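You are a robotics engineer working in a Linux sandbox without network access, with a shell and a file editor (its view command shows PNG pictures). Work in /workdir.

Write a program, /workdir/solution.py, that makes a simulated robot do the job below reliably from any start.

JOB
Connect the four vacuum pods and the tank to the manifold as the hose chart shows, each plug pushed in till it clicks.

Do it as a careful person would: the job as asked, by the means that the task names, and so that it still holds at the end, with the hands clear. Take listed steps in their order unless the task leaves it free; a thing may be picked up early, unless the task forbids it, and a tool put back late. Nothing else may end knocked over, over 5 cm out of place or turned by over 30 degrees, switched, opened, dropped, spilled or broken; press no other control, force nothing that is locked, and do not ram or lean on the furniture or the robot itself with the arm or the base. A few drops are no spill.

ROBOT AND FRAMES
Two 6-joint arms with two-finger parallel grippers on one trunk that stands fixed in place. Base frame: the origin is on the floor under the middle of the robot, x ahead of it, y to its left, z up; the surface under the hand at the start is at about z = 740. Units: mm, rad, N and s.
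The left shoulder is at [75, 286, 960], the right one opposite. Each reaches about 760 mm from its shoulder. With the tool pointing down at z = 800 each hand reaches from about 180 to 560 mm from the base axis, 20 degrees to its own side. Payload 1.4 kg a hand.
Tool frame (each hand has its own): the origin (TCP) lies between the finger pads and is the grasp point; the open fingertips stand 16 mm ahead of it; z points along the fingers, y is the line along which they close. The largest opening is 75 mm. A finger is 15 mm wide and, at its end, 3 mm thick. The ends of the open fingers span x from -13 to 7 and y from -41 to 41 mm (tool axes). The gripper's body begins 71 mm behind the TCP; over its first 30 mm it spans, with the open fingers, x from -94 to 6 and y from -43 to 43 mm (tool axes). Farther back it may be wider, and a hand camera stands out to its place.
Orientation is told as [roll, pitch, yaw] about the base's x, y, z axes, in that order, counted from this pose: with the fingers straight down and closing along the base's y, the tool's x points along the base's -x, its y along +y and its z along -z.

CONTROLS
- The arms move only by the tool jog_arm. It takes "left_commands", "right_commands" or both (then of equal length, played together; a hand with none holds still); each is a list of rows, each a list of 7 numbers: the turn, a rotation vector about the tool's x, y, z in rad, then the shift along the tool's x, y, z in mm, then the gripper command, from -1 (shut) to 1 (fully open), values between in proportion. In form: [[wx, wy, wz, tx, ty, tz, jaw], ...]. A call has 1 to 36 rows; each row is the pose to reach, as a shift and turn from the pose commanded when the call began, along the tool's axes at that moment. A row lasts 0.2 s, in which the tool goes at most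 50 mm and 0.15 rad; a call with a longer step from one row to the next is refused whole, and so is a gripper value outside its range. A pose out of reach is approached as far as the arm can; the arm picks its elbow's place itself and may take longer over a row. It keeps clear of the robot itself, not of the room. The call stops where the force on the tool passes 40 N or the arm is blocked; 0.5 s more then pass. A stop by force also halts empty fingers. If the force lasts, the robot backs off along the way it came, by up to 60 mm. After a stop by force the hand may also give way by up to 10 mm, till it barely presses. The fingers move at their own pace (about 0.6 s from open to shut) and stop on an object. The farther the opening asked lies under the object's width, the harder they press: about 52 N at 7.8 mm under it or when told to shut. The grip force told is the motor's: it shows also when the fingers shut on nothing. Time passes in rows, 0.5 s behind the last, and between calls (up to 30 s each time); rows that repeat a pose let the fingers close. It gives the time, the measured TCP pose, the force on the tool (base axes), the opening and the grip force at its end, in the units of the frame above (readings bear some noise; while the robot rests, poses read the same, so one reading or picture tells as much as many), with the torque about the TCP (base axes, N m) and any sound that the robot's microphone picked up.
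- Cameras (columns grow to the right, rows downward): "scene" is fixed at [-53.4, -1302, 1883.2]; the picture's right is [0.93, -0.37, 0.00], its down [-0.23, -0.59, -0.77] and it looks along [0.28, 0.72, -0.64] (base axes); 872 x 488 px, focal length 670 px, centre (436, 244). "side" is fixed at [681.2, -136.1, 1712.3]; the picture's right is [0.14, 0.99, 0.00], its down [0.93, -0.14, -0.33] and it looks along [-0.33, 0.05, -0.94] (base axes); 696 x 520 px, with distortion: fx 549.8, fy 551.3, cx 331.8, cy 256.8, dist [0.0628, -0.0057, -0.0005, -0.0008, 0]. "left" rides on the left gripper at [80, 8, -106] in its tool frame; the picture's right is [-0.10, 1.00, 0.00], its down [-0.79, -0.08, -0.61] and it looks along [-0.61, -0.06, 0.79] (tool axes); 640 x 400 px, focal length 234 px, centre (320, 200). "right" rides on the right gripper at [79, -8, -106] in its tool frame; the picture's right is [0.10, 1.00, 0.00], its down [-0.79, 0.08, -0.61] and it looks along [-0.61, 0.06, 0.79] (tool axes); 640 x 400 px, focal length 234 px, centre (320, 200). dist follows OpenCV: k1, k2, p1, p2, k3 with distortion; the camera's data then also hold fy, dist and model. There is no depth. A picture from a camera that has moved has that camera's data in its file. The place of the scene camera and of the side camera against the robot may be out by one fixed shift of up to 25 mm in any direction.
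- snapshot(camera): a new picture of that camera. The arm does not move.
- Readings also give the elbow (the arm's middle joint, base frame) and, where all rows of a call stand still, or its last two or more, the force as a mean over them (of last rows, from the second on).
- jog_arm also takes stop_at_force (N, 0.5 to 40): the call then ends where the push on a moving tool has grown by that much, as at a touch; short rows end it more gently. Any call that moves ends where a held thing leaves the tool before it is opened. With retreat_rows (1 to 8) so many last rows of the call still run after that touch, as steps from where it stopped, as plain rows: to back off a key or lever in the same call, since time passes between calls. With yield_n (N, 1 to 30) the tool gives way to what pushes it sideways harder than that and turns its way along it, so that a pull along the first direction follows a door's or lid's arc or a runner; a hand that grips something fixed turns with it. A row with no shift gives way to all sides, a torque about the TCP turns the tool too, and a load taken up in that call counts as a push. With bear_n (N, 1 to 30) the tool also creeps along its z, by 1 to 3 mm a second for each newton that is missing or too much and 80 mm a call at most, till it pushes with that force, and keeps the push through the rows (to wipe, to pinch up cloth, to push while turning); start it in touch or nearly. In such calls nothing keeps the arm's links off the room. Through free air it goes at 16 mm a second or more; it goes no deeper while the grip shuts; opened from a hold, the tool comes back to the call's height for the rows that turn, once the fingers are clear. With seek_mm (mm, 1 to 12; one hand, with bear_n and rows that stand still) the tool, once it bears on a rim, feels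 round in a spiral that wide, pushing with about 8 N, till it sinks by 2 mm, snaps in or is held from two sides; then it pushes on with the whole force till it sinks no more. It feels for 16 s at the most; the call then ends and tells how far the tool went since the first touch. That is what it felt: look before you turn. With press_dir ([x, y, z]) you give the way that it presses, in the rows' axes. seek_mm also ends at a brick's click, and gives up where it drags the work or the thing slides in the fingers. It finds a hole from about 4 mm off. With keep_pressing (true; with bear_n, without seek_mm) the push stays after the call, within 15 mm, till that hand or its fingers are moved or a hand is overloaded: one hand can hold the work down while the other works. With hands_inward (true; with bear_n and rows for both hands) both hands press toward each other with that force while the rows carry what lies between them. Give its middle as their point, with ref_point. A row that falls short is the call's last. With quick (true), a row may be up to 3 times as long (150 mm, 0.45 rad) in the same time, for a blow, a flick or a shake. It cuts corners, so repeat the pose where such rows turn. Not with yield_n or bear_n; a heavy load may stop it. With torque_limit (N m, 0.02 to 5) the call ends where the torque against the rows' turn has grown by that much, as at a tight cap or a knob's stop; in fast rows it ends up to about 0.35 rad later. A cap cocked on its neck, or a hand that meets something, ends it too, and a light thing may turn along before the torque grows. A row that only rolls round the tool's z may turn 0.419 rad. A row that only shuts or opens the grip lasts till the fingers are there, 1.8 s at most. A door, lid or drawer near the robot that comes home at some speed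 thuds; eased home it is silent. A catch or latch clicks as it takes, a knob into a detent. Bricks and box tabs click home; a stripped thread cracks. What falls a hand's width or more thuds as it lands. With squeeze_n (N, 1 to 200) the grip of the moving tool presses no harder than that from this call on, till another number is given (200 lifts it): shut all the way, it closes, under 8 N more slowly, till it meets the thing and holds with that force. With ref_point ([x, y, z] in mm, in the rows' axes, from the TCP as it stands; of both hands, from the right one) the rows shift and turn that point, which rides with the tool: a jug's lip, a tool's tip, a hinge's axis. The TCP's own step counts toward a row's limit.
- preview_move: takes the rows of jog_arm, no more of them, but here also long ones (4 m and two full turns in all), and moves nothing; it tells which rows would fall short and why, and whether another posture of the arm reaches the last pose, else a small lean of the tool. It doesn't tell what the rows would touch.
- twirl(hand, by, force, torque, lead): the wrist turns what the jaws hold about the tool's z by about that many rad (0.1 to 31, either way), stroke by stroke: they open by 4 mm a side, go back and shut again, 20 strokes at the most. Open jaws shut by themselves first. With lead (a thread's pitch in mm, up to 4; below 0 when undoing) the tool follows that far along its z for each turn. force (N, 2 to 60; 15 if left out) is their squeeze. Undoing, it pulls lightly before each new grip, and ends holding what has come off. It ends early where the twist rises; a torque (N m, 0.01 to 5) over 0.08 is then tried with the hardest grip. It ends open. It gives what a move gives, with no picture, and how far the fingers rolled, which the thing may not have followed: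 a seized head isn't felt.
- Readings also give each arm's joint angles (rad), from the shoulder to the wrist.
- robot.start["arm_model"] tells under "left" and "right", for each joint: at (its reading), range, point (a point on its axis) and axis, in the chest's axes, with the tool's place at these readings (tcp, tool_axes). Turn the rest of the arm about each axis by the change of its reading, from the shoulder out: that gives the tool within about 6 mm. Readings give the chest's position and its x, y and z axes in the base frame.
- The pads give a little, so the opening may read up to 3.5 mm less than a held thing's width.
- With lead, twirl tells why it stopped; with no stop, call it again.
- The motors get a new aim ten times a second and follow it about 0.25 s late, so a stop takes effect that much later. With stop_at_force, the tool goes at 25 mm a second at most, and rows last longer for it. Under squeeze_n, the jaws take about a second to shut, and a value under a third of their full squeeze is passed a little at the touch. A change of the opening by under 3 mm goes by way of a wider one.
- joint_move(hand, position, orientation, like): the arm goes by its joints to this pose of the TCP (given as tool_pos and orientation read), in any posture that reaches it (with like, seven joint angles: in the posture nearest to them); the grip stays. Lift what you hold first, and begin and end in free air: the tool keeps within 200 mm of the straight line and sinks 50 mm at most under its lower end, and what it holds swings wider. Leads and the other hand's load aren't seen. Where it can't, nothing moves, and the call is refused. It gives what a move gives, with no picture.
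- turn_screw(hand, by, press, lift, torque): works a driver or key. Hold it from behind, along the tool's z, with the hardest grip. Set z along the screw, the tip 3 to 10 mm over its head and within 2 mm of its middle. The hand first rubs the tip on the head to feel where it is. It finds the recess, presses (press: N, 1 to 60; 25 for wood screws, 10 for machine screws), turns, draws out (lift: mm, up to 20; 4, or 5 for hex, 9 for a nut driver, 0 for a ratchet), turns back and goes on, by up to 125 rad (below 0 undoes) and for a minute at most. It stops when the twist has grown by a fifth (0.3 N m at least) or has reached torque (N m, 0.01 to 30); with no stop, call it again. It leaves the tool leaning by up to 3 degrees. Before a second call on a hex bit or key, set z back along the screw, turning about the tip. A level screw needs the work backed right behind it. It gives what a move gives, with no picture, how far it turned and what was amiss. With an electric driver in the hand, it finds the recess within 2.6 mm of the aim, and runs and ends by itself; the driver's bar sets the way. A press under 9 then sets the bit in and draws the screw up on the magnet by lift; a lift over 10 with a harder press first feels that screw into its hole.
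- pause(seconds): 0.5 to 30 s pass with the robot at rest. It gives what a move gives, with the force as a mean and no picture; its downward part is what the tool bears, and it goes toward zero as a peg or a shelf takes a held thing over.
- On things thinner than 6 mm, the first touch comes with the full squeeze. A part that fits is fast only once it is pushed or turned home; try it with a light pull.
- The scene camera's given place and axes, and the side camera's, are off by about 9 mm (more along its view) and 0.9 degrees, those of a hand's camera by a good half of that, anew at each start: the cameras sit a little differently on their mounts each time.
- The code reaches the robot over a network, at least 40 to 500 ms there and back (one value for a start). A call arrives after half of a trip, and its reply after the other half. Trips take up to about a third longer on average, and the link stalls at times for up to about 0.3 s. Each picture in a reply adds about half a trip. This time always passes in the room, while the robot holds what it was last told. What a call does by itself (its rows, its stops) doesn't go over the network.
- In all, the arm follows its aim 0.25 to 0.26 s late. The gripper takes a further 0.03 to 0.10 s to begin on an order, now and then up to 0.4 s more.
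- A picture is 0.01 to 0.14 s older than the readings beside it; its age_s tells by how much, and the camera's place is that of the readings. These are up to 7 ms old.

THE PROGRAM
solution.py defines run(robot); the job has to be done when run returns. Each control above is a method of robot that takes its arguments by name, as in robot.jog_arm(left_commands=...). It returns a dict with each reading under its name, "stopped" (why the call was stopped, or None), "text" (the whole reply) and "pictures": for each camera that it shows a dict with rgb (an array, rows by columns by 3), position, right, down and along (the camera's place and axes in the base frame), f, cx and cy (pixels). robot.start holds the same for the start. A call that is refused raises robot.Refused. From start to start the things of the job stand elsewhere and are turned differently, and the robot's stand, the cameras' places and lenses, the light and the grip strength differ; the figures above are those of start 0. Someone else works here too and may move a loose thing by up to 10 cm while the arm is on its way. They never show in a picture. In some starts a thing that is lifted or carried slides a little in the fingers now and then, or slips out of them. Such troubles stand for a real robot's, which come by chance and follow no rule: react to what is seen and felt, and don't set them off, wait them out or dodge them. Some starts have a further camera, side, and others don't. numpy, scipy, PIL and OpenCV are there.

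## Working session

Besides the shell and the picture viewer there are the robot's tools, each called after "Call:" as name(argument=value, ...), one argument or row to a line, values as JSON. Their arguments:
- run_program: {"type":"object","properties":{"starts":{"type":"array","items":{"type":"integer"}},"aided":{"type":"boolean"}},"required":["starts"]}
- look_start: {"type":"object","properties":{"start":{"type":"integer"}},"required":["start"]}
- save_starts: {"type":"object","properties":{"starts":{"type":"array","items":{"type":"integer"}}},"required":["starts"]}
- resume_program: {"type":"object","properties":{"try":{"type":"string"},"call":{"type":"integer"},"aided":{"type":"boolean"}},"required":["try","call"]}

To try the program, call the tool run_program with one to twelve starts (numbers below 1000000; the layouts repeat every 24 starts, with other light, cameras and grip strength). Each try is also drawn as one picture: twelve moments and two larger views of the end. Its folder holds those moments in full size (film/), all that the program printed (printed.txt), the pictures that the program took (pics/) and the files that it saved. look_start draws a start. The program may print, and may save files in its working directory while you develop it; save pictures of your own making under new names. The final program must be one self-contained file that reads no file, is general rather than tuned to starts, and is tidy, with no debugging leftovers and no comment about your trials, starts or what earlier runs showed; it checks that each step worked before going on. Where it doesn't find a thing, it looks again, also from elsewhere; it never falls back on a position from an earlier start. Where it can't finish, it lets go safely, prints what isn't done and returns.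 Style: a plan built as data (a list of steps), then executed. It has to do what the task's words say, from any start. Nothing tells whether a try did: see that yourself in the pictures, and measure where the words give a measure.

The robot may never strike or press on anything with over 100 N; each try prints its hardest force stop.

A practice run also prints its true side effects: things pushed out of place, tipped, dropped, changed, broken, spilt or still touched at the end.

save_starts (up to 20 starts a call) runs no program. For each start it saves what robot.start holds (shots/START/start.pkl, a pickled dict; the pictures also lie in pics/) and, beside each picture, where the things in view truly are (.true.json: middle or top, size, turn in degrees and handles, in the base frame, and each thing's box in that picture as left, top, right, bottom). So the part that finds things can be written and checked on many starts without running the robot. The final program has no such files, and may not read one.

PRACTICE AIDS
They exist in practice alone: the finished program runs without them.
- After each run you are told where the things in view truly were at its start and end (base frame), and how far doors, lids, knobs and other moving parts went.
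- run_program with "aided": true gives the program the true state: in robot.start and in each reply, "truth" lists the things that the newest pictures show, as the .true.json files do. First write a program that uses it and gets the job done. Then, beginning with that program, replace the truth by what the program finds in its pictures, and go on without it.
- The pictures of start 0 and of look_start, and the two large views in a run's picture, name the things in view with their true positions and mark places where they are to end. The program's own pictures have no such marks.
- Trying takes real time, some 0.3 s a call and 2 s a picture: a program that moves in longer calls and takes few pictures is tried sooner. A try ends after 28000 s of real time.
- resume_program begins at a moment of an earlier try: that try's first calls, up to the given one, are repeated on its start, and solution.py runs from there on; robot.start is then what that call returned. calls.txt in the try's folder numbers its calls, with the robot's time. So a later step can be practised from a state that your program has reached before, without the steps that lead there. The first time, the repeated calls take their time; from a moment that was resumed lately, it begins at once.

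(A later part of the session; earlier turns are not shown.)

```bash
cd /workdir; cat src/e_plug.py src/h_grasp.py
```

```text
# ---------------------------------------------------------------- plugs

PLUG = np.array([13.2, 7.05, 7.05])  # half sizes of a plug's body; its x points along the pin
PIN_TIP = 22.8
FERRULE = 5.4  # radius of the metal cone behind the body
ROUNDING = 2.0
LYING = TABLE + 7.4
HOSE_LEVEL = TABLE + 5
HOSE_LENGTH = 480.0
CREDIBLE = 0.57  # a bare hose is seldom more like a plug than this
CORNERS = np.array([(x, y, z) for x in (-1, 1) for y in (-1, 1) for z in (-1, 1)]) * (PLUG - ROUNDING)
# Points by which a plug is known: on its flanks and ends, along body and ferrule, and where its hose may run.
RIM = np.array([(x, y, 0) for y in (-5, 5) for x in (-10, -5, 0, 5, 10)] + [(x, y, 0) for x in (11.2, -11.2) for y in (-4.5, 0, 4.5)])
RIM_NORMALS = np.repeat([(0, -1, 0), (0, 1, 0), (1, 0, 0), (-1, 0, 0)], [5, 5, 3, 3], axis=0)
SPINE = np.array([(x, 0, 3) for x in (-8, -4, 0, 4, 8, -16.5, -18.5)])
TRAIL = np.array([(x, y, -2) for y in np.linspace(-16, 16, 9) for x in (-28, -35, -42)])
KINKS = np.linspace(-1.6, 1.6, 13)
ROOTS = np.array([[[(-21 - way * np.cos(kink + curl * way), aside + way * np.sin(kink + curl * way), -1.5) for way in range(4, 25, 5)]
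                   for curl in (-0.018, 0, 0.018) for aside in (-2.5, 0, 2.5)] for kink in KINKS])


class Plug(namedtuple("Plug", "colour place axes fit")):
    """A plug's pose, and the part of its outline that the pictures bear out."""

    @property
    def yaw(self):
        return np.arctan2(self.axes[1, 0], self.axes[0, 0])

    @property
    def dip(self):
        return -np.arcsin(self.axes[2, 0])

    @property
    def tip(self):
        return self.at([PIN_TIP, 0, 0])

    def at(self, offsets):
        return self.place + offsets @ self.axes.T


class Piece(Plug):
    """A short piece of a hose; its x points along the hose toward the end in question."""


def outline(eye, place, axes):
    """Points along a plug's outline as seen from the eye, and the outward normals there."""
    corners, sight = place + CORNERS @ axes.T, unit(place - eye)
    across = unit(np.cross(sight, [0.3, 0.5, 0.8]))
    local = (corners - eye) @ np.array([across, np.cross(sight, across), sight]).T
    hull = corners[cv2.convexHull((1000 * local[:, :2] / local[:, 2:]).astype(np.float32), returnPoints=False).ravel()]
    points, normals = [], []
    for a, b in zip(hull, np.roll(hull, -1, axis=0)):
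        normal = np.cross(unit(a - eye), b - a)
        count = int(np.linalg.norm(normal) / 1.2) + 1
        normal = unit(normal + 1e-9) * np.sign(normal @ (a - place))
        points.append(a + np.outer((np.arange(count) + 0.5) / count, b - a) + ROUNDING * normal)
        normals.append(np.tile(normal, (count, 1)))
    points, normals = np.vstack(points), np.vstack(normals)
    rear = place - PLUG[0] * axes[:, 0]
    behind, aside, above = (eye - rear) @ axes
    if behind > 0:
        return points, normals
    # Seen from behind, the ferrule hides a part of the outline, and its rim takes that part's place.
    ferrule = rear - np.outer([0, 4, 8, 12], axes[:, 0])
    free = np.linalg.norm(np.cross(points[:, None] - ferrule, sight), axis=2).min(1) > FERRULE + 0.5
    arc = np.arctan2(above, aside) + np.linspace(-1, 1, 10)
    radial = np.c_[0 * arc, np.cos(arc), np.sin(arc)] @ axes.T
    inward = unit(np.cross(np.cross(axes[:, 0], radial), sight))
    return np.vstack([points[free], rear + FERRULE * radial]), np.vstack([normals[free], -inward * np.sign(inward @ axes[:, 0])[:, None]])


def edge_offsets(view, colour, points, normals, span):
    """How far outward the colour's edge lies from each outline point, and whether it shows."""
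    steps = np.linspace(-span, span, 25)
    share = view.at(view.share(colour), points[:, None] + normals[:, None] * steps[:, None])
    crossing = (share[:, :-1] >= 0.5) & (share[:, 1:] < 0.5)
    rows = np.arange(len(points))
    nearest = np.argmin(np.where(crossing, np.abs(steps[:-1] + steps[1:]), np.inf), axis=1)
    found = crossing[rows, nearest]
    inner, outer = share[rows, nearest], share[rows, nearest + 1]
    offsets = steps[nearest] + (steps[1] - steps[0]) * (inner - 0.5) / np.where(found, inner - outer, 1)
    return np.where(found, offsets, 0), found, np.isfinite(share[:, 12])


def fit_plug(views, guess, spread, spans=(7, 6, 4, 3, 2.5, 2, 2, 2)):
    """Fits a plug's outline to the views, as placed for the last of them.

    `spread` tells how far the guess may be out: shift and turn in the guess's own axes.
    Further unknowns are the blur's widening of the outline and a shift of each earlier view.
    """
    weights = np.r_[spread, 0.3, [1.0] * 3 * (len(views) - 1)] ** -2.0
    unknown = np.zeros(len(weights))
    for span in spans:
        place, axes = guess.place + guess.axes @ unknown[:3], guess.axes @ turn(unknown[3:6])
        normal, gradient, agreed, shown = np.diag(weights), -weights * unknown, 0, 0
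        for k, view in enumerate(reversed(views)):
            shift = slice(4 + 3 * k, 7 + 3 * k)
            centre = place + (unknown[shift] if k else 0)
            pixel = np.linalg.norm(centre - view.place) / view.focus
            points, normals = outline(view.place, centre, axes)
            offsets, found, visible = edge_offsets(view, guess.colour, points + normals * pixel * unknown[6], normals, span)
            slopes = np.zeros((len(points), len(unknown)))
            slopes[:, :3], slopes[:, 3:6] = normals @ guess.axes, np.cross(points - centre, normals) @ guess.axes
            slopes[:, 6] = pixel
            if k:
                slopes[:, shift] = normals
            trust = found / (1 + (offsets / (span / 5)) ** 2) / (span / 3 * max(pixel, 0.7)) ** 2
            normal += slopes.T @ (slopes * trust[:, None])
            gradient += slopes.T @ (trust * offsets)
            agreed += np.sum(found & (np.abs(offsets) < max(0.8, 0.8 * pixel)))
            shown += max(visible.sum(), 20)
        unknown += np.linalg.solve(normal, gradient)
    return Plug(guess.colour, guess.place + guess.axes @ unknown[:3], guess.axes @ turn(unknown[3:6]), agreed / shown)


def fit_lying(high, low, plug):
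    """Fits a plug to two views. Its hose or another one may hold it a little off the bench."""
    sight = (high.place - plug.place) / (high.place - plug.place)[2]
    fits = [fit_plug([high, low], plug._replace(place=plug.place + height * sight), [10, 10, 4, 0.2, 0.04, 0.2]) for height in (0, 6, 12)]
    return max(fits, key=lambda fit: fit.fit - 0.005 * abs(fit.place[2] - LYING))


def fit_rear(view, held):
    """Shifts a held plug, which shows from behind, so that its ferrule's rim fits the view."""
    arc = np.linspace(0, np.pi, 14)
    rim = np.c_[0 * arc, np.cos(arc), np.sin(arc)]
    pale = np.minimum(view.rgb.min(2), 0.4) if held.colour == "black" else (1 - view.saturation) * np.minimum(3.3 * view.value, 0.4)
    spread = np.array([3.0, 0.5, 1.3])
    grid = np.stack(np.meshgrid(*[np.linspace(-1, 1, n) for n in (13, 5, 13)]), -1).reshape(-1, 3) * spread
    best = np.zeros(3)
    for reach, width in ((4.5, 0.9), (1.5, 0.7), (0.6, 0.6), (0.2, 0.6)):
        trials = best + reach * grid
        inner, outer = (view.in_hand(pale, held.at(trials[:, None] + radius * rim - [PLUG[0], 0, 0]))
                        for radius in (FERRULE - width, FERRULE + width))
        steps = np.nan_to_num((inner - outer) / (inner + outer + 0.3)).mean(1)
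        score = steps / max(steps.max(), 0.03) - 0.04 * np.log1p((trials / spread) ** 2).sum(1)
        best = trials[score.argmax()]
    return held._replace(place=held.at(best), fit=steps[score.argmax()])


def fit_nose(views, held):
    """Pitches a held plug about its rear end, till its nose is at the first edge beyond its top face."""
    rear, eye = held.at([-PLUG[0], 0, 0]), views[-1].eye
    over = unit(np.cross(unit((held.place - eye) @ held.axes) * [1, 0, 1], [0, 1, 0]))
    nose = np.outer(np.linspace(-4, 4, 7), [0, 1, 0]) + (PLUG - ROUNDING) * [1, 0, 1] + ROUNDING * over + [PLUG[0], 0, 0]
    over = held.axes @ over
    pitches = np.radians(np.arange(-25, 25, 0.25))
    turns = held.axes @ Rotation.from_rotvec(np.outer(-pitches, [0, 1, 0])).as_matrix()
    lines = rear + nose @ turns.transpose(0, 2, 1)
    top = (unit(lines[:, 3] - eye) - unit(held.at(PLUG * [-1, 0, 1]) - eye)) @ over > 0.0165
    pitches, turns, lines = pitches[top], turns[top], lines[top]
    before, beyond = (np.array([view.in_hand(view.rgb, lines + side * 0.7 * over) for view in views]) for side in (-1, 1))
    changes = np.median((beyond - before) / (np.linalg.norm(beyond + before, axis=-1, keepdims=True) + 0.5), axis=2)
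    shading = np.clip(np.median(changes[:, :16], axis=1, keepdims=True), -0.025, 0.025)
    steps = np.sqrt(np.mean(np.sum((changes - shading) ** 2, axis=2), axis=0))
    earlier = np.r_[np.zeros(12), np.maximum.accumulate(steps)[:-12]]
    best = np.argmax(np.log(steps + 0.02) - 1.5 * np.log(np.maximum(earlier, 0.025)) - 0.4 * np.log1p((pitches / 0.06) ** 2))
    return Plug(held.colour, rear + PLUG[0] * turns[best, :, 0], turns[best], min(held.fit, steps[best]))


def fit_held(views, held):
    """The pose, in the tool's frame, of the plug between the fingers, from the views since it last slid."""
    fits = [fit_rear(view, held) for view in views]
    sights = [unit(fit.at([-PLUG[0], 0, 0]) - views[-1].eye) for fit in fits]
    same = [k for k, sight in enumerate(sights) if np.linalg.norm(sight - sights[-1]) < 0.003]
    rear = fits[-1]._replace(place=np.mean([fits[k].place for k in same], axis=0))
    return fit_nose([views[k] for k in same], rear)._replace(fit=rear.fit)


def hose_shows(views, colour, points, yaws):
    """How well a hose through each point, running at its yaw, fits the views: 1 at best."""
    sides = np.stack([-np.sin(yaws), np.cos(yaws), 0 * yaws], -1)[..., None, :] * np.array([-8.5, -2, 0, 2, 8.5])[:, None]
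    ridges = [view.at(view.ink(colour), points[..., None, :] + sides) @ [-0.5, 0.3, 0.4, 0.3, -0.5] for view in views]
    ridge = np.maximum(np.nan_to_num(np.fmax.reduce(ridges), nan=0.03), 0)
    return ridge / (ridge + 0.08)


def follow_hose(views, plug, length, step=8.0):
    """The likeliest course of a plug's hose as rows of x, y, z, yaw and how well it shows."""
    bends = np.array([-0.22, -0.08, 0, 0.08, 0.22])
    start = plug.place - (PLUG[0] + 7) * plug.axes[:, 0]
    paths, scores = np.r_[start[:2], HOSE_LEVEL, plug.yaw + np.pi, 0][None, None], np.zeros(1)
    for _ in range(int(length / step)):
        yaws, scores = (paths[:, -1, 3:4] + bends).ravel(), (scores[:, None] - 3 * bends ** 2).ravel()
        paths = np.repeat(paths, len(bends), axis=0)
        ends = paths[:, -1, :3] + step * np.c_[np.cos(yaws), np.sin(yaws), 0 * yaws]
        shows = hose_shows(views, plug.colour, ends, yaws)
        order = np.argsort(-scores - shows)
        best = order[np.sort(np.unique(np.c_[ends[order] // 3, yaws[order] // 0.2], axis=0, return_index=True)[1])[:150]]
        paths, scores = np.concatenate([paths, np.c_[ends, yaws, shows][:, None]], axis=1)[best], (scores + shows)[best]
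    return paths[0, 1:]


def find_hose(view, piece):
    """The piece of hose that lies nearest to where one was expected, or None."""
    aside, yaws = (grid.ravel() for grid in np.meshgrid(np.arange(-40.0, 41), piece.yaw + np.linspace(-0.5, 0.5, 11)))
    middles = np.r_[piece.place[:2], HOSE_LEVEL] + np.outer(aside, piece.axes[:, 1])
    points = middles[:, None] + np.c_[np.cos(yaws), np.sin(yaws), 0 * yaws][:, None] * np.linspace(-16, 16, 7)[:, None]
    shows = hose_shows([view], piece.colour, points, np.repeat(yaws[:, None], 7, axis=1)).mean(1)
    best = np.argmax(shows - 0.005 * np.abs(aside))
    return Piece(piece.colour, np.r_[middles[best, :2], LYING], euler(0, 0, yaws[best]), shows[best]) if shows[best] > 0.4 else None


def likeness(view, colour, places, yaw):
    """How like the view a plug at each place, pointing at this yaw, would be: about 0.8 at best."""
    axes, sights = euler(0, 0, yaw), unit(places - view.place)[:, None]
    normals = RIM_NORMALS @ axes.T
    far = np.sum(normals * sights, axis=2, keepdims=True)  # far edges show at the top, near ones at the bottom
    rim, normals = RIM @ axes.T + 5 * np.sign(far) * UP, unit(normals - far * sights)
    offsets = [rim, rim + 5.5 * normals, *(np.tile(part @ axes.T, (len(places), 1, 1)) for part in (SPINE, TRAIL))]
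    seen = np.nan_to_num(view.at(view.layers(colour), places[:, None] + np.hstack(offsets)), nan=-1.0).transpose(2, 0, 1)
    inside, outside, body, ferrule, trail = np.split(seen, np.cumsum([len(RIM), len(RIM), 5, 2]), axis=2)
    level = np.maximum(np.sort(body[0])[:, -2, None], 1.5 * FAINT[colour])

    def step(inner, outer):
        """By how much the colour falls off; where something else is in the way, that tells little."""
        fall = np.clip((inner[0] - np.maximum(outer[0], 0)) / level, -0.3, 0.85)
        return fall + np.maximum(inner[1], np.abs(outer[1])) * (0.4 - fall) * np.where(fall > 0.4, 0.5, 1)

    right, left, nose, shoulders = (part.mean(1) for part in np.split(step(inside, outside), [5, 10, 13], axis=1))
    rays = np.split(trail, 9, axis=2)
    hose = np.max([step(rays[k], [np.maximum(rays[k - 2][0], rays[k + 2][0]), 0]).mean(1) for k in range(2, 7)], axis=0)
    rear = np.maximum(shoulders, step(body[..., :1], ferrule).max(1))
    parts = [np.minimum(right, left), (right + left) / 2, nose, rear, step(body, [0, 0]).mean(1), hose]
    return np.dot([0.12, 0.32, 0.28, 0.1, 0.08, 0.1], parts) - 0.04 * (colour == "black")  # shadows are black too


def rooted(view, plug):
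    """How plainly a hose leaves from the plug's rear end, from 0 to 1."""
    ink, others = np.moveaxis(view.at(view.layers(plug.colour), plug.at(ROOTS)), -1, 0)
    shows = np.nan_to_num(np.maximum(np.minimum(ink / FAINT[plug.colour], 1), 0.3 * others), nan=0.3)
    return np.max(0.75 * shows.mean(2) + 0.25 * shows.min(2) - 0.15 * np.abs(KINKS)[:, None])


def spot_plugs(view, colour, wanted, expected):
    """The likeliest plugs of a colour that lie on the bench, at places for which `wanted` holds."""
    grid = np.stack(np.meshgrid(np.arange(162.0, 600, 4), np.arange(-600.0, 600, 4), [LYING]), -1)[:, :, 0]
    inked = cv2.blur(np.nan_to_num(view.at(view.ink(colour), grid)), (3, 3)) > 0.75 * FAINT[colour]
    places = grid[inked & (np.linalg.norm(grid - view.place, axis=2) < 480)]
    places = places[wanted(places)]
    if not len(places):
        return []
    yaws = np.arange(-9, 9) * np.pi / 9
    scores = np.array([likeness(view, colour, places, yaw) for yaw in yaws])
    if expected:
        scores -= 0.15 * np.sin(yaws - expected.yaw)[:, None] ** 2
    plugs = []
    while scores.max() > 0.38 and len(plugs) < 3:
        yaw, place = (values[k] for values, k in zip((yaws, places), np.unravel_index(scores.argmax(), scores.shape)))
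        scores[:, np.linalg.norm(places - place, axis=1) < 30] = 0
        near = place + list(product(range(-3, 4), range(-3, 4), [0]))
        ways = []
        for flip in (0, np.pi):
            fine = {trial: likeness(view, colour, near, trial) for trial in yaw + flip + np.linspace(-0.24, 0.24, 7)}
            best = max(fine, key=lambda trial: fine[trial].max())
            ways.append(Plug(colour, near[fine[best].argmax()], euler(0, 0, best), fine[best].max()))
        roots = np.array([rooted(view, way) for way in ways])
        fits = np.array([way.fit for way in ways])
        # Where a hose leaves from both ends, this is more likely a part of the hose.
        plugs.append(ways[np.argmax(fits + roots)]._replace(fit=fits.max() - 0.2 * max(roots.min() - 0.2, 0)))
    return plugs


def clutter(views, plug):
    """The part of the fingers' room on and beside a plug that other hoses take up."""
    room = np.array([[(x, y, 12 if abs(y) < 8 else 4) for y in range(-18, 19, 2)] for x in range(-14, 9, 2)])
    points = np.r_[plug.place[:2], TABLE] + room @ euler(0, 0, plug.yaw).T
    others = [np.fmin.reduce([view.at(view.share(colour), points) for view in views]) for colour in COLOURS if colour != plug.colour]
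    return np.mean(np.nan_to_num(np.max(others, axis=0)) > 0.6)
# ---------------------------------------------------------------- ways to take a plug

AHEAD = 12.0  # a held plug's middle lies this far before the TCP
LEAN = np.radians(35)
TANK_LEAN = np.radians(42)  # keeps the fingers' roots off the tank
FIXTURES = [(PORTS[name], half_width, height) for name, half_width, height in (
    ("POD 1", 36, 60), ("POD 2", 36, 60), ("C", 114, 60), ("POD 3", 36, 60), ("POD 4", 36, 60), ("TANK", 38, 145))]
CHEST = (160, 470, 850)  # the hand is kept out of this corner of the robot
CAMERA_BOX = np.array([(x, y, z) for x in (-30, 0, 30) for y in (-22, 22) for z in (0, -21, -42)], float)
HOVER = 80.0
ROLLS = (0, 0.3, -0.3, 0.55, -0.55)


def holding(place, axes, tilt):
    """The pose of a hand that holds a plug lying so, with the fingertips just clear of the bench."""
    above = FINGERTIP[0] * abs(np.sin(tilt)) + FINGERTIP[2] * np.cos(tilt) - PLUG[2] + 1
    return pose_at(place + axes @ [-AHEAD * min(1, tilt / LEAN), 0, above], *tool_angles(axes @ tool_axes(0, tilt)))


def overhang(held):
    """How much farther ahead than it should a plug sits in the fingers."""
    return held.place @ held.axes[:, 0] - AHEAD


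def hand_points(arm, pose, opening):
    levels = (FINGER + [0, opening / 2, 0]).reshape(-1, 4, 3)
    finger = np.vstack([np.linspace(a, b, 5).reshape(-1, 3) for a, b in zip(levels, levels[1:])])
    points = np.vstack([finger, finger * [1, -1, 1], PALM, arm.camera_place + CAMERA_BOX @ arm.camera_axes.T])
    return pose[:3] + points @ tool_axes(*pose[3:]).T


def clearance(row, points):
    """How far the points keep from the robot, the fixtures, the plugs in them and what stands behind."""
    local = (points - row.port("C")) @ euler(0, 0, row.yaw) + (PORT_HEIGHT - TABLE) * UP
    boxes = [((40, y, height / 2), (40, half_width, height / 2)) for y, half_width, height in FIXTURES]
    boxes += [((-25, PORTS[name], PORT_HEIGHT - TABLE), (25, 8, 8)) for name in row.filled]
    boxes += [((330, 0, 140), (200, 900, 140))]
    middles, halves = np.array(boxes).transpose(1, 0, 2)
    return min((np.abs(local[:, None] - middles) - halves).max(2).min(), (np.abs(points) - CHEST).max(1).min())


class Grasp(namedtuple("Grasp", "arm tilt skew roll backward")):
    """How an arm takes a plug. Where skew or roll differ from zero, the fingers turn the plug."""

    @property
    def opening(self):
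        return 28 + 20 * abs(self.skew) + 8 * abs(self.roll)

    @property
    def cost(self):
        return 5 * abs(self.skew) + 8 * abs(self.roll)

    def pose(self, plug, height=0.0):
        """The pose for taking the plug, or the one from which the fingers come down on it by that height."""
        dip = plug.dip if plug.dip > 0.1 and not self.backward else 0
        axes = euler(self.roll, dip, plug.yaw + self.skew + np.pi * self.backward)
        height += 0 if isinstance(plug, Piece) else 8 * abs(self.roll)
        return holding(plug.place + height * axes[:, 2], axes, self.tilt)

    def suits(self, row, plug, margin):
        pose = self.pose(plug)
        return (clearance(row, hand_points(self.arm, pose, self.opening)) > margin
                and self.arm.chain.reaches(pose) and self.arm.chain.reaches(self.pose(plug, HOVER)))


def lean_for(port):
    return TANK_LEAN if port == "TANK" else LEAN


def plugging_grasps(arms, row, port):
    """The grasps with which a plug can go into the port, the plainest and nearest first."""
    place, axes = row.port(port), euler(0, 0, row.yaw)
    poses = [holding(place + axes @ offset, axes, lean_for(port)) for offset in ([-80, 0, 40], [-65, 0, 0], [35, 0, 0])]
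    able = [arm for arm in arms if all(arm.chain.reaches(pose) for pose in poses)]
    grasps = [Grasp(arm, lean_for(port), skew, roll, False)
              for arm in able for skew in (0, 0.2, -0.2, 0.42, -0.42) for roll in ROLLS[:3]]
    return sorted(grasps, key=lambda grasp: (grasp.cost, -SIDES[grasp.arm.side] * place[1]))


def moving_grasps(arms, near):
    """The grasps with which a plug or a piece of hose can be laid elsewhere."""
    return [Grasp(arm, tilt, 0, roll, backward) for roll in ROLLS for tilt in (0.15, 0.5, -0.2) for backward in (False, True)
            for arm in sorted(arms, key=lambda arm: -SIDES[arm.side] * near[1])]


def find_grasp(row, grasps, plug, margin=4.0):
    return next((grasp for grasp in grasps if grasp.suits(row, plug, margin)), None)
```

```bash
cd /workdir; cat src/i_bench.py
```

```text
# ---------------------------------------------------------------- what lies on the bench

Step = namedtuple("Step", "colour port other_port")
# What to do next for a step: take the thing in one of the grasps, then plug it in or shift it `by` x, y, z and yaw.
Move = namedtuple("Move", "cost step thing grasps by")

SHIFT_COST = 4.0
PIECE_COST = 5.0
BENCH_DEPTH = 305.0  # from the row to the near edge


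def outward(step):
    """Whether the step's port is the left (1) or the right (-1) one of its hose."""
    return np.sign(PORTS[step.port] - PORTS[step.other_port])


def seated_plug(row, colour, port):
    return Plug(colour, row.port(port) - (PLUG[0] + 1.5) * row.inward, euler(0, 0, row.yaw), 1)


def loose_plugs(row, view, colour, near=None):
    """The plugs of a colour that the view shows lying on the bench."""
    seats = np.reshape([seated_plug(row, colour, port).place for port in row.filled], (-1, 3))

    def wanted(places):
        in_port = (np.linalg.norm(np.cross(seats - view.place, unit(places - view.place)[:, None]), axis=2) < 14).any(1)
        on_bench = (-BENCH_DEPTH < row.depth(places)) & (row.depth(places) < 0)
        return on_bench & ~in_port & (near is None or np.linalg.norm(places - near.place, axis=1) < 45)

    return spot_plugs(view, colour, wanted, near)


def moved(thing, by, pivot):
    """The thing as it lies after a shift and a turn about the pivot."""
    swing = euler(0, 0, by[3])
    return thing._replace(place=pivot + by[:3] + swing @ (thing.place - pivot), axes=swing @ thing.axes)


class Bench:
    """The loose plugs that some views show, and the moves that they allow."""

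    def __init__(self, row, grasps, arms, failures):
        self.row, self.grasps, self.arms, self.failures = row, grasps, arms, failures
        self.views, self.plugs = [], []

    def add(self, view, colours):
        self.views.append(view)
        self.plugs += [plug for colour in colours for plug in loose_plugs(self.row, view, colour) if plug.fit > CREDIBLE]

    def vacant(self, colour, port):
        """Whether most views show no plug of this colour in the port."""
        seat = seated_plug(self.row, colour, port)
        spines = seat.at(np.array([[(x, y, 3) for x in range(-8, 9, 4)] for y in range(-6, 7, 3)]))
        shows = np.array([np.minimum(view.at(view.ink(colour), spines) / FAINT[colour], 1).mean(1).max()
                          for view in self.views if np.linalg.norm(view.place - seat.place) < 420])
        return np.sum(shows < 0.9) > np.sum(shows >= 0.9)

    def end(self, colour, side):
        """The left or right plug of a loose hose."""
        def leftness(plug):
            return np.sin(plug.yaw) + (plug.place[1] - self.row.port("D")[1]) / 800

        plugs = sorted((plug for plug in self.plugs if plug.colour == colour), key=lambda plug: -plug.fit)
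        middles = [(leftness(plug) + leftness(plugs[0])) / 2 for plug in plugs
                   if plug.fit > 0.65 and np.linalg.norm(plug.place - plugs[0].place) > 30]
        middle = min(middles, key=abs, default=0)
        return next((plug for plug in plugs if side * (leftness(plug) - middle) > 0), None)

    def ends(self, step):
        """The plug that belongs in the step's port and the hose's other plug; None for one not seen."""
        if step.other_port not in self.row.filled:
            return self.end(step.colour, outward(step)), self.end(step.colour, -outward(step))
        other = seated_plug(self.row, step.colour, step.other_port)
        plugs = [plug for plug in self.plugs if plug.colour == step.colour and np.linalg.norm(plug.place - other.place) < HOSE_LENGTH + 50]
        return max(plugs, key=lambda plug: plug.fit, default=None), other

    def distance(self, colour):
        """How far a loose hose lies from the row; an end that doesn't show may lie on the fixtures."""
        return np.mean([-self.row.depth(plug.place) if plug else 0 for plug in (self.end(colour, -1), self.end(colour, 1))])

    def slack_cost(self, step):
        """A plug brought near to a loose other end pushes the hose about, perhaps off the bench."""
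        other, inner = self.ends(step)[1], step.port in MANIFOLD
        if step.other_port in self.row.filled:
            return 0.0
        if not other:
            return 20.0 * inner
        awkward = inner and not find_grasp(self.row, self.grasps[step.other_port], other)
        spare = max(0, 450 - np.linalg.norm(other.place - self.row.port(step.port)))
        return spare / 30 * (1 + max(0, 340 - other.place[0]) / 30) + 8 * awkward

    def trouble(self, thing):
        """The cost of what may hinder the fingers at a thing: other hoses, and whatever did so before."""
        failed = sum(type(other) is type(thing) and other.colour == thing.colour and np.linalg.norm(other.place - thing.place) < 40
                     for other in self.failures)
        held = thing.at([-4, 0, 0])
        beside = [np.cross(self.row.inward, held - self.row.port(port))[2] for port in self.row.filled]
        under_hose = -self.row.depth(held) < 110 and min(np.abs(beside), default=np.inf) < 22
        return (80 if isinstance(thing, Piece) else 40) * clutter(self.views, thing) + 5 * failed + 6 * under_hose

    def plugging(self, step):
        """The move that takes the step's plug straight to its port, if there is one."""
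        plug = self.ends(step)[0]
        grasp = plug and find_grasp(self.row, self.grasps[step.port], plug)
        if not grasp:
            return None
        cost = grasp.cost + self.trouble(plug) + self.slack_cost(step)
        return Move(cost, step, plug, [other for other in self.grasps[step.port] if other.arm is grasp.arm], None)

    def pieces(self, end, length):
        """Plain pieces of the hose behind a plug, each with its distance from the plug."""
        path = follow_hose(self.views, end, length)
        path = path[:np.cumsum(path[:, 4] - 0.25).argmax() + 1]
        return [(28 + 8.0 * k, Piece(end.colour, np.r_[path[k, :2], LYING], euler(0, 0, path[k, 3] + np.pi), 1))
                for k in range(2, len(path) - 1, 2) if path[k - 2:k + 2, 4].min() > 0.45]

    def landings(self, step, plug, hold):
        """Shifts of the hold that leave the plug lying well, each with its cost and the plug as it will lie."""
        other = self.ends(step)[1]
        twists = (0, 0.8, -0.8) if hold is plug and abs(plug.yaw) > 2 else (0,)
        for ahead, aside, twist in product(range(-90, 301, 30), range(-150, 151, 30), twists):
            # A hose drawn aside by its end turns that way.
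            by = np.r_[hold.axes @ [ahead, aside, 0], np.arctan(1.2 * aside / (220 + max(ahead, 0))) + twist]
            laid = moved(plug, by, hold.place)
            if np.hypot(ahead, aside) < 55 or laid.place[0] < 270 or self.row.depth(laid.place) > -55 or abs(laid.place[1]) > 490:
                continue
            span, old_span = (np.linalg.norm(end.place - other.place) if other else 0 for end in (laid, plug))
            if step.other_port in self.row.filled and span > max(old_span - 10, 400):
                continue
            pushing = max(-ahead, 0) * (step.other_port not in self.row.filled)
            yield abs(ahead) / 120 + abs(aside) / 70 + 2 * abs(twist) + pushing / 40, by, laid

    def shifting(self, step, limit):
        """The cheapest move, below the limit, that brings the step's plug where it can be taken."""
        plug, plain = self.ends(step)[0], [grasp for grasp in self.grasps[step.port] if not grasp.cost]
        base = SHIFT_COST + self.slack_cost(step)
        pieces = self.pieces(plug, 180 if step.other_port in self.row.filled else 260)
        holds = [(self.trouble(plug), plug)] + [(PIECE_COST + way / 80 + self.trouble(piece), piece) for way, piece in pieces]
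        best = None
        for cost, hold in sorted(holds, key=lambda hold: hold[0]):
            grasps = [grasp for grasp in moving_grasps(self.arms, hold.place) if base + cost < limit and grasp.suits(self.row, hold, 6)]
            landings = [(extra + self.trouble(laid) / 2, by, laid) for extra, by, laid in self.landings(step, plug, hold)] if grasps else []
            for extra, by, laid in sorted(landings, key=lambda landing: landing[0]):
                if base + cost + extra >= limit:
                    break
                grasp = find_grasp(self.row, plain, laid, 15) and find_grasp(self.row, grasps, moved(hold, by, hold.place), 8)
                if grasp:
                    limit = base + cost + extra
                    best = Move(limit, step, hold, [grasp._replace(roll=roll) for roll in ROLLS], by)
        return best

    def drawing(self, step, limit):
        """The cheapest move, below the limit, that draws a hose back so that its hidden plug may come to light."""
        other = self.ends(step)[1]
        pieces = [(2 * SHIFT_COST + PIECE_COST + (HOSE_LENGTH - way) / 80 + self.trouble(piece), way, piece)
                  for way, piece in self.pieces(other, HOSE_LENGTH) if way > 200] if other else []
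        for cost, way, piece in sorted(pieces, key=lambda hold: hold[0]):
            by = np.r_[min(60 + (HOSE_LENGTH - way) / 3, 140) * piece.axes[:, 0], 0]
            by[0] = np.clip(by[0], 280 - piece.place[0], -90 - self.row.depth(piece.place))
            for grasp in moving_grasps(self.arms, piece.place) if cost < limit else []:
                if grasp.suits(self.row, piece, 8) and grasp.suits(self.row, moved(piece, by, piece.place), 8):
                    return Move(cost, step, piece, [grasp._replace(roll=roll) for roll in ROLLS], by)
        return None

    def best_move(self, step, limit):
        """The cheapest move for a step, if one costs less than the limit."""
        direct = self.plugging(step)
        direct = direct if direct and direct.cost < limit else None
        limit = direct.cost if direct else limit
        if limit <= SHIFT_COST + 1:
            return direct
        return (self.ends(step)[0] and self.shifting(step, limit)) or direct or self.drawing(step, limit)

    def resting_place(self, move, grasp):
        """Where a plug that won't go in can be put down without pushing its hose toward the edge."""
        port, yaw = self.row.port(move.step.port), wrap(move.thing.yaw)
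        spots = [move.thing._replace(place=np.r_[port[:2] + [-back, aside], LYING], axes=euler(0, 0, part * yaw))
                 for part in (0.8, 0.4) for back in (70, 100) for aside in np.sign(yaw) * np.array([30, 60, 0, 90])]
        spots = [spot for spot in sorted(spots, key=lambda spot: round(self.trouble(spot))) if grasp.suits(self.row, spot, 8)]
        return (spots + [move.thing])[0]
```

```bash
cd /workdir; cat src/j_job.py
```

```text
# ---------------------------------------------------------------- the job

# Places to look from, as x, y outward, z and tilt in degrees; both hands go there mirrored.
SURVEY = [(310, 380, 920, 0), (320, 380, 900, 35), (320, 170, 900, 35), (300, 270, 930, 20), (340, 200, 880, 30)]
VANTAGES = [(300, 200, 1000, 0), (370, 370, 960, 0), (270, 360, 980, -10), (390, 150, 950, 0)]
PARKED = (270, 400, 1020, 0)
CARRYING = TABLE + 85
NUDGES = (1.3, 0, 3.5)  # up or down, at each try to put a plug in
# Strokes of a push: force inward and sideways, twist about the pin and rise of the nose in degrees.
PUSHES = [[(6, 0, 0, 0), (12, 0, 0, 0), *wiggle, (8, 0, 0, 0), (0, 0, 0, 0)] for wiggle in (
    [(17, 0, twist, 0) for twist in (4, 7, 0, -7, -7, 0, 7, 7, 0)],
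    [(18, *stroke) for stroke in ((0, 3, 1), (3, 5, 2), (3, 0, 3), (0, -5, 4), (-3, -5, 5), (-3, 0, 6), (0, 5, 6), (0, 0, 3))])]
MOST_MOVES = 80


class Unfinished(Exception):
    """The job can't be taken any further."""


def mirrored(arm, x, y, z, tilt):
    return pose_at([x, y * SIDES[arm.side], z], tilt=np.radians(tilt))


def holds_plug(arm):
    return 11.5 < arm.gap < 16.5


class Job:
    def __init__(self, robot):
        self.body = Body(robot)
        self.map, self.arms = self.body.map, self.body.arms
        self.start = robot.start
        self.grasps, self.colours = {}, {}  # for each port
        self.tries = Counter()  # moves made for each step, and checks of each port
        self.failures = []  # things as they lay when they could not be taken
        self.clicks = {}  # for each port, how the arm stood and held the plug when it clicked
        self.proved = set()  # ports whose plugs were home after the last hose was moved

    def spread(self, *where):
        """Takes both hands, wide open, to mirrored places."""
        for arm in self.arms:
            arm.opening = WIDE_OPEN
        self.body.travel({arm: [mirrored(arm, *where)] for arm in self.arms})
        for arm in self.arms:
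            if np.abs(arm.aim - arm.q).max() > 0.045: log("resync", arm.side, 1000 * (arm.aim - arm.q))  #D
            if np.abs(arm.aim - arm.q).max() > SAG:
                arm.aim = arm.q

    # ------------------------------------------------------------ making the plan

    def survey(self):
        """Finds each camera's place against its fingers and the row of ports."""
        views = {arm: [View(self.start["pictures"][arm.side], arm)] for arm in self.arms}
        unsure, waiting, sightings = set(self.arms), [], Counter()
        for count, where in enumerate(SURVEY, 1):
            self.spread(*where)
            for arm in self.arms:
                views[arm].append(self.body.snapshot(arm))
                waiting.insert(0, views[arm][-1])
            if count < 3:
                continue
            unsure = {arm for arm in unsure if not self.map.see_fingertips(views[arm])}
            while waiting and not unsure:
                view = waiting.pop(0)
                sightings[view.arm] += len(self.map.see(view, self.map.open_ports))
                keep_view(view, self.body)  #D
            log("survey", self.map.state[36:], list(sightings.values()))  #D
            if all(sightings[arm] >= 8 for arm in self.arms):
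                return
        raise Unfinished("the ports were not found")

    def read_chart(self):
        """The colour of hose for each port."""
        readings = Counter()
        x, y, _ = self.map.port("C")
        for back, aside, z, tilt in ((110, 150, 1010, 57), (60, 130, 990, 62), (130, 220, 1030, 55), (40, 170, 1000, 60)):
            places = {arm: [max(x - back, 350), SIDES[arm.side] * max(aside + SIDES[arm.side] * y, 110), z] for arm in self.arms}
            self.body.travel({arm: [pose_at(place, tilt=np.radians(tilt))] for arm, place in places.items()})
            for arm in self.arms:
                readings += read_chart(self.body.look(arm))
            log("chart", [(''.join(c[0] if c != 'black' else 'k' for c in r), n) for r, n in readings.most_common(3)])  #D
            for reading, count in readings.most_common(1):
                if count >= 5 and count >= 0.7 * sum(readings.values()):
                    return dict(zip(PORTS, reading))
        raise Unfinished("the hose chart could not be read")

    def inspect(self, colours):
        """Looks over the bench from one vantage after another, telling each time all that was seen so far."""
        bench = Bench(self.map, self.grasps, self.arms, self.failures)
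        for where in VANTAGES:
            self.spread(*where)
            for arm in self.arms:
                bench.add(self.body.look(arm), colours)
            log("seen", "; ".join(f"{c} " + " ".join("(%.0f %.0f %.0f %.2f)" % (*p.place[:2], np.degrees(p.yaw), p.fit) for p in (bench.end(c, 1), bench.end(c, -1)) if p) for c in colours), unseated(self.map))  #D
            yield bench

    def make_plan(self):
        """The ten connections. The hose nearest to the row comes first, before others are laid over it."""
        self.survey()
        self.grasps = {port: plugging_grasps(self.arms, self.map, port) for port in PORTS}
        colours = self.colours = self.read_chart()
        for bench in self.inspect(COLOURS):
            if all(bench.end(colour, side) for colour in COLOURS for side in (-1, 1)):
                break
        steps = [Step(colours[port], port, other) for port, other in permutations(PORTS, 2) if colours[port] == colours[other]]
        return sorted(steps, key=lambda step: (bench.distance(step.colour), step.colour, step.port in MANIFOLD))

    # ------------------------------------------------------------ choosing what comes next

    def choose(self, steps):
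        """The move that promises best; the plan's order is left only where its next step keeps failing or can't be made."""
        colours = list(dict.fromkeys(step.colour for step in steps))
        delays = {step: 2 * self.tries[step] + (0 if step.other_port in self.map.filled else 6) + 9 * colours.index(step.colour) for step in steps}
        steps = sorted(steps, key=delays.get)
        for count, bench in enumerate(self.inspect(colours), 1):
            plug = bench.ends(steps[0])[0]
            if count < (1 if plug and plug.fit > 0.68 else 2 if plug else 3):
                continue
            best, limit = None, np.inf
            for step in steps:
                move = delays[step] < limit and bench.best_move(step, min(limit - delays[step], 45))
                if move:
                    log("option", step.port, move.cost, delays[step], type(move.thing).__name__, move.by)  #D
                    best, limit = move, move.cost + delays[step]
            if best:
                return best, bench
        raise Unfinished("no plug that is left could be found and reached")

    # ------------------------------------------------------------ taking and carrying

    def hover(self, arm, pose):
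        """Brings the hand down to a pose from above, while the other one gets out of the way."""
        route = [shifted(pose, 40 * UP), pose]
        routes = {other: route if other is arm else [mirrored(other, *PARKED)] for other in self.arms}
        return self.body.travel(routes) or self.body.go(arm, pose, holds=2)

    def pick(self, thing, grasps, daring):
        """Shuts the hand on a plug or a piece of hose; gives the grasp and the thing as last seen."""
        body, arm = self.body, grasps[0].arm
        arm.opening = 50
        if not self.hover(arm, find_grasp(self.map, grasps, thing).pose(thing, HOVER)):
            return None, None
        high, is_plug = body.look(arm), not isinstance(thing, Piece)
        if is_plug:
            thing = max(loose_plugs(self.map, high, thing.colour, thing), default=None, key=lambda plug: plug.fit)
        else:
            thing = find_hose(high, thing)
        grasp = thing and find_grasp(self.map, grasps, thing, margin=0)
        log("high", show(thing), grasp and grasp[1:])  #D
        if not grasp:
            return None, None
        arm.opening = grasp.opening
        if not body.go(arm, grasp.pose(thing, 60), grasp.pose(thing, 28), holds=2):
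            return None, None
        low = body.look(arm)
        thing = fit_lying(high, low, thing) if is_plug else find_hose(low, thing)
        log("low", show(thing), thing and clutter([low], thing), thing and true(thing))  #D
        if not thing or thing.fit < 0.4 or not is_plug and clutter([low], thing) > 0.1 + 0.03 * daring:
            return None, None
        pose = grasp.pose(thing)
        if not body.go(arm, grasp.pose(thing, 8)):
            return None, None
        arm.opening -= 10  # so that the fingertips come down between the thing and a hose beside it
        if not (body.play({arm: [arm.aim]}) and body.go(arm, pose)):
            return None, None
        log("down", body.miss(arm, pose))  #D
        body.grip(arm, 0)
        log("gap", arm.gap)  #D
        return (grasp, thing) if (holds_plug(arm) if is_plug else 2 < arm.gap < 6.6) else (None, None)

    def carry(self, arm, *goal):
        """Lifts what the hand holds, and takes it to the goal clear of the robot and the fixtures."""
        lifted = self.body.pose(arm)
        lifted[2] = max(CARRYING, lifted[2] + 20)
        clear = shifted(lifted, -max(self.map.depth(lifted[:3]) + 85, 0) * self.map.inward)
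        clear[0] = max(clear[0], 320)
        return self.body.go(arm, lifted, clear, *goal, pace=30, holds=2)

    def let_go(self, arm):
        """Opens the hand and lifts it away."""
        if arm.opening < 32:
            self.body.grip(arm, 32)
        pose = self.body.pose(arm)
        back = 20 * self.map.inward * (self.map.depth(pose[:3]) > -80)
        self.body.go(arm, shifted(pose, 30 * UP), shifted(pose, max(CARRYING + 55 - pose[2], 40) * UP - back), holds=0)

    def put_down(self, grasp, spot):
        self.carry(grasp.arm, grasp.pose(spot, 45), grasp.pose(spot, 3))

    def shift(self, arm, by, lift):
        """Moves what the hand holds across the bench; takes it back if the hose catches."""
        start = self.body.pose(arm)
        goal = start + np.r_[by, 0, 0] + np.r_[2 * UP, 0, 0, 0]
        if not self.body.go(arm, shifted(start, lift * UP), shifted(goal, lift * UP), pace=30):
            goal = self.body.pose(arm)
            goal[2] = start[2] + 4
        self.body.go(arm, goal)

    # ------------------------------------------------------------ plugging in

    def in_hand(self, arm, plug):
        """The plug's pose in the tool's frame, now that the fingers have turned and centred it."""
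        pose = self.body.pose(arm)
        axes = tool_axes(*pose[3:])
        along = unit((plug.axes[:, 0] @ axes) * [1, 0, 1])
        return plug._replace(place=((plug.place - pose[:3]) @ axes) * [1, 0, 1], axes=np.c_[along, [0, 1, 0], np.cross(along, [0, 1, 0])])

    def secure(self, arm, plug):
        """Looks how the plug sits in the fingers, and takes it anew if that is too far back or forward.

        Gives the plug in the tool's frame and the view of it, or None if it can't be plugged in as it sits.
        """
        body = self.body
        view = body.look(arm)
        held = fit_held([view], self.in_hand(arm, plug))
        hose = rooted(view, held._replace(place=view.tool_place + view.tool_axes @ held.place, axes=view.tool_axes @ held.axes))
        log("grip", show(self.in_hand(arm, plug)), "->", show(held), "root", hose, overhang(held))  #D
        if hose < 0.3:
            return None
        if abs(overhang(held)) > 4.5:
            pose = body.pose(arm)
            body.grip(arm, 22)
            body.go(arm, shifted(pose, overhang(held) * heading(pose[3])))
            body.grip(arm, 0)
            view = body.look(arm)
            held = fit_held([view], held._replace(place=held.at([-overhang(held), 0, 0])))
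            log("regrip", show(held), overhang(held))  #D
        return (held, view) if holds_plug(arm) and abs(overhang(held)) < 7.5 else None

    def facing(self, held, port, gap, aside=0.0, above=0.0):
        """The pose that brings the pin's tip so far before the port, the nose a little raised."""
        tilt = np.arctan2(held.axes[2, 0], -held.axes[0, 0]) + 0.015
        tilt = np.clip(tilt, lean_for(port) + (0.035 if port == "TANK" else -0.1), lean_for(port) + 0.12)
        tip = self.map.port(port) + euler(0, 0, self.map.yaw) @ [-gap, aside, above]
        return pose_at(tip - tool_axes(self.map.yaw, tilt) @ held.tip, self.map.yaw, tilt)

    def push(self, arm, held, strokes):
        """Presses the plug in from where its pin touches, and lets up again; True if it clicked.

        The joints are soft, so a straight push is had by aiming each beyond its place by what it yields.
        """
        body, row = self.body, euler(0, 0, self.map.yaw)
        _, axes, jacobian = arm.chain.solve(arm.q + self.map.offsets(arm.side))
        aims = []
        for force, sideways, twist, rise in strokes:
            rock = row @ np.radians([twist, -rise, 0])
            aims.append(arm.aim + np.linalg.solve(jacobian, np.r_[3 * self.map.inward - np.cross(rock, axes @ held.tip), rock])
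                        + GIVE * (row @ [force, sideways, 0] @ jacobian[:3]) / 1000)
        before = len(body.heard)
        body.play({arm: aims})
        return body.heard.rfind("snap", before) > body.heard.rfind("pop", before)

    def press(self, arm, held, least):
        """Pushes at least so many times, and more if the plug goes deeper; True if it clicked."""
        start = self.body.pose(arm)
        for count, strokes in enumerate(2 * PUSHES):
            if count >= least and self.body.miss(arm, start) @ self.map.inward < 4.5:
                break
            clicked = self.push(arm, held, strokes)
            log("push", self.body.miss(arm, start), 'snap' * clicked, true(self.body.pose(arm)))  #D
            if clicked:
                return True
        return False

    def insert(self, arm, port, held, view):
        """Carries the held plug to the port, lines it up and pushes it in; True once it has clicked."""
        body, views = self.body, [view]
        beside = 36 * np.sign(body.pose(arm)[1] - self.map.port(port)[1])
        for nudge in NUDGES:
            if not (self.carry(arm, self.facing(held, port, 56, beside, 35)) and holds_plug(arm)):
                return False
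            views.append(body.look(arm, self.map.open_ports))
            log("aside", views[-1].ports, self.map.port(port), show(held))  #D
            sighting = self.facing(held, port, 42, views[-1].eye[1] / 2, -7 if port == "TANK" else -2)
            if not (body.go(arm, shifted(sighting, -10 * self.map.inward)) and body.go(arm, sighting, holds=2) and holds_plug(arm)):
                return False
            views.append(body.look(arm, self.map.open_ports))
            held = fit_held(views[-3:], held)
            log("slit", port in views[-1].ports, len(views[-1].ports), self.map.port(port), show(held), body.miss(arm, self.facing(held, port, 0)), true(body.pose(arm)))  #D
            if held.fit < 0.07:
                return False
            # Along the camera's line of sight, the pin meets the hole even if its distance is misjudged.
            sight = tool_axes(*self.facing(held, port, 0)[3:]) @ (held.tip - views[-1].eye)
            for gap in (22, 13, 6, -3):
                pose = self.facing(held, port, gap, 0, nudge - gap * sight[2] / (sight @ self.map.inward))
                body.go(arm, pose)
                log("near", gap, body.miss(arm, pose), true(pose))  #D
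            if self.press(arm, held, 2):
                self.clicks[port] = arm, arm.q, held
                return True
            body.go(arm, shifted(pose, -30 * self.map.inward))
        return False

    def prove(self, port):
        """Takes hold of a plug in its port again and presses it home, as a moved hose may have drawn it back."""
        body, (arm, q, held) = self.body, self.clicks[port]
        self.tries[port] += 1
        ahead = overhang(held) - 1.5
        pose = shifted(body.pose(arm, q), ahead * self.map.inward)
        arm.opening = 40
        down = self.hover(arm, shifted(pose, 60 * UP - 20 * self.map.inward))
        if down and all(body.go(arm, shifted(pose, height * UP), holds=2) for height in (24, 10, 0)) and np.linalg.norm(body.miss(arm, pose)) < 5:
            body.grip(arm, 0)
        log("PROVE", port, arm.gap, body.miss(arm, pose), true(pose))  #D
        if holds_plug(arm):
            self.press(arm, held._replace(place=held.at([-ahead, 0, 0])), 1)
            self.proved.add(port)
        self.let_go(arm)
        if port not in self.proved:
            self.check_ports()

    # ------------------------------------------------------------ working through the plan

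    def make(self, move, bench):
        step, arm = move.step, move.grasps[0].arm
        log("MOVE", step.colour, step.port, arm.side, type(move.thing).__name__, show(move.thing), "TO " + str(move.by) if move.by is not None else "", move.cost)  #D
        self.tries[step] += 1
        self.proved.clear()
        grasp, thing = self.pick(move.thing, move.grasps, self.tries[step])
        secured = grasp and move.by is None and self.secure(arm, thing)
        if grasp and move.by is not None:
            self.shift(arm, move.by, 45 if move.by[:3] @ thing.axes[:, 0] >= 0 else 14)
        elif not secured:
            self.failures.append(move.thing)
        elif self.insert(arm, step.port, *secured):
            self.map.filled.add(step.port)
            self.proved.add(step.port)
        elif holds_plug(arm):
            plain = grasp._replace(skew=0, roll=0)
            self.put_down(plain, bench.resting_place(move, plain))
        self.let_go(arm)
        log("RESULT", step.port, bool(grasp), step.port in self.map.filled)  #D

    def check_ports(self):
        """Looks along the row, and counts a port as open again if its plug is gone."""
        *_, bench = self.inspect([])
        self.map.filled -= {port for port in self.map.filled if bench.vacant(self.colours[port], port)}
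        log("CHECK", self.map.open_ports)  #D

    def execute(self, plan):
        """Makes the plan's connections, then goes over them once more."""
        for _ in range(MOST_MOVES):
            pending = [step for step in plan if step.port not in self.map.filled]
            unproved = [port for port in PORTS if port not in self.proved and self.tries[port] < 4]
            if self.body.robot.t > 1500: break  #D
            self.body.heard = ""
            if pending:
                self.make(*self.choose(pending))
            elif unproved:
                self.prove(min(unproved, key=lambda port: (self.tries[port], self.clicks[port][0].side)))
            else:
                return
            if "pop" in self.body.heard:
                self.proved.clear()
                self.check_ports()
        raise Unfinished("too many attempts failed")


def run(robot):
    robot = begin(robot)  #D
    job = Job(robot)
    try:
        job.execute(job.make_plan())
    except Unfinished as reason:
        print(f"Not done: {reason}; still open: {', '.join(job.map.open_ports)}")
    job.spread(*PARKED)
    [job.body.look(arm) for arm in job.arms]  #D
    log("END", job.map.open_ports, sum(job.tries.values()), unseated(job.map))  #D
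```

```bash
cd /workdir; ls runs | tail -5; ls runs/027*; head -c 2500 runs/027*/printed.txt; echo; cat build.py; cat dbg.py
```

```text
026_start2
026_start23
026_start3
026_start5
027_start1
calls.txt
film
film.png
pics
printed.txt
reach.pkl
solution.py

"""build.py [final]: joins src/*.py into solution.py"""
import glob,sys,re
final='final' in sys.argv
parts=[open(f).read().strip('\n') for f in sorted(glob.glob('/workdir/src/*.py'))]
text='\n\n\n'.join(parts)+'\n'
if final: text=''.join(l for l in text.splitlines(True) if not l.rstrip().endswith('#D'))
else: text=text.replace('\nSIDES =',"\nimport sys; sys.path.insert(0,'/workdir')\nfrom dbg import begin,log,show,true,keep_view,unseated\nSIDES =",1)
compile(text,'solution.py','exec');open('/workdir/solution.py','w').write(text);print(len(text.splitlines()),'lines')
"""dev only hooks, imported by the debug build"""
import pickle,sys,os,time,numpy as np,cv2
from rec import Rec
np.set_printoptions(suppress=True,linewidth=220,precision=1,floatmode='fixed',legacy='1.25')
G={}
def begin(robot):
    r=Rec(robot);G['r']=r;G['v']=open('views.pkl','wb')
    if 'arm_model' not in r.start:
        st=pickle.load(open('/workdir/shots/0/start.pkl','rb'));s=dict(r.pause(seconds=.5));s['arm_model']=st['arm_model'];s['pictures']={}
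        for k in('left','right'): s['pictures'][k]=r.snapshot(camera=k)['pictures'][k]
        r.start=s
    return r
def log(*a):
    r=G.get('r')
    if r: print('%d %.0f'%(r.n,r.t),*[('%.2f'%x if isinstance(x,float) else x) for x in a])
def show(p):
    if p is None: return 'None'
    return '%s %s yaw %.1f pitch %.1f fit %.2f'%(p.colour,p.place,np.degrees(p.yaw),np.degrees(np.arcsin(p.axes[2,0])),p.fit)
def true(p):
    r=G.get('r');place=p.place if hasattr(p,'place') else p[:3]
    T=[t for t in (r.truth or []) if 'plug' in t['name'] and (not hasattr(p,'colour') or p.colour in t['name'])]
    if not T: return ''
    t=min(T,key=lambda t:np.linalg.norm(np.array(t['centre'])-place));c=np.array(t['centre'])
    if not hasattr(p,'colour') and 'row' in G:
        d=c-[*G['row'],772];d[1]-=min((320,215,90,45,0,-45,-90,-195,-295,-395),key=lambda y:abs(y-d[1]));d[0]+=22
        return 'REL %d %d %d t%s'%(*d,t['tilt'])
    return 'TRUE %d %d %d t%s'%(*c,t['tilt'])
def keep_view(v,body):
    r=G['r'];a=v.arm;x,y=body.map.state[36:38]
    G['row']=(min((420,470,520),key=lambda k:abs(k-x)),min((-125,-75,-25,25,75,125),key=lambda k:abs(k-y+x*body.map.yaw)))
    pickle.dump(dict(n=r.n,side=a.side,q=v.q,gap=v.gap,place=v.place,axes=v.axes,tool_place=v.tool_place,tool_axes=v.tool_axes,white=a.white,state=body.map.state.copy(),cov=body.map.cov.copy(),
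      camera_place=a.camera_place,camera_axes=a.camera_axes,ports=v.ports,f=v.focus,c=v.centre+.5,truth=r.truth,filled=set(body.map.filled),rgb=cv2.imencode('.png',np.clip(v.rgb*a.white+.5,0,255).astype(np.uint8))[1]),G['v']);G['v'].flush()

def unseated(m):
    r=G['r'];x,y=G['row'];o=[]
    P={"POD 1": 320, "POD 2": 215, "A": 90, "B": 45, "C": 0, "D": -45, "IN": -90,"POD 3": -195, "POD 4": -295, "TANK": -395}
    for t in r.truth or []:
        if 'plug' not in t['name']: continue
        c=t['centre']
        for p in m.filled:
            if abs(c[1]-y-P[p])<5 and abs(c[2]-771)<6 and x-30<c[0]<x-15.5: o.append('%s dx%d'%(p,c[0]-x+22))
        if c[2]<735: o.append('%s z%d'%(t['name'].split()[0],c[2]))
    return 'OUT '+' '.join(o) if o else ''
```

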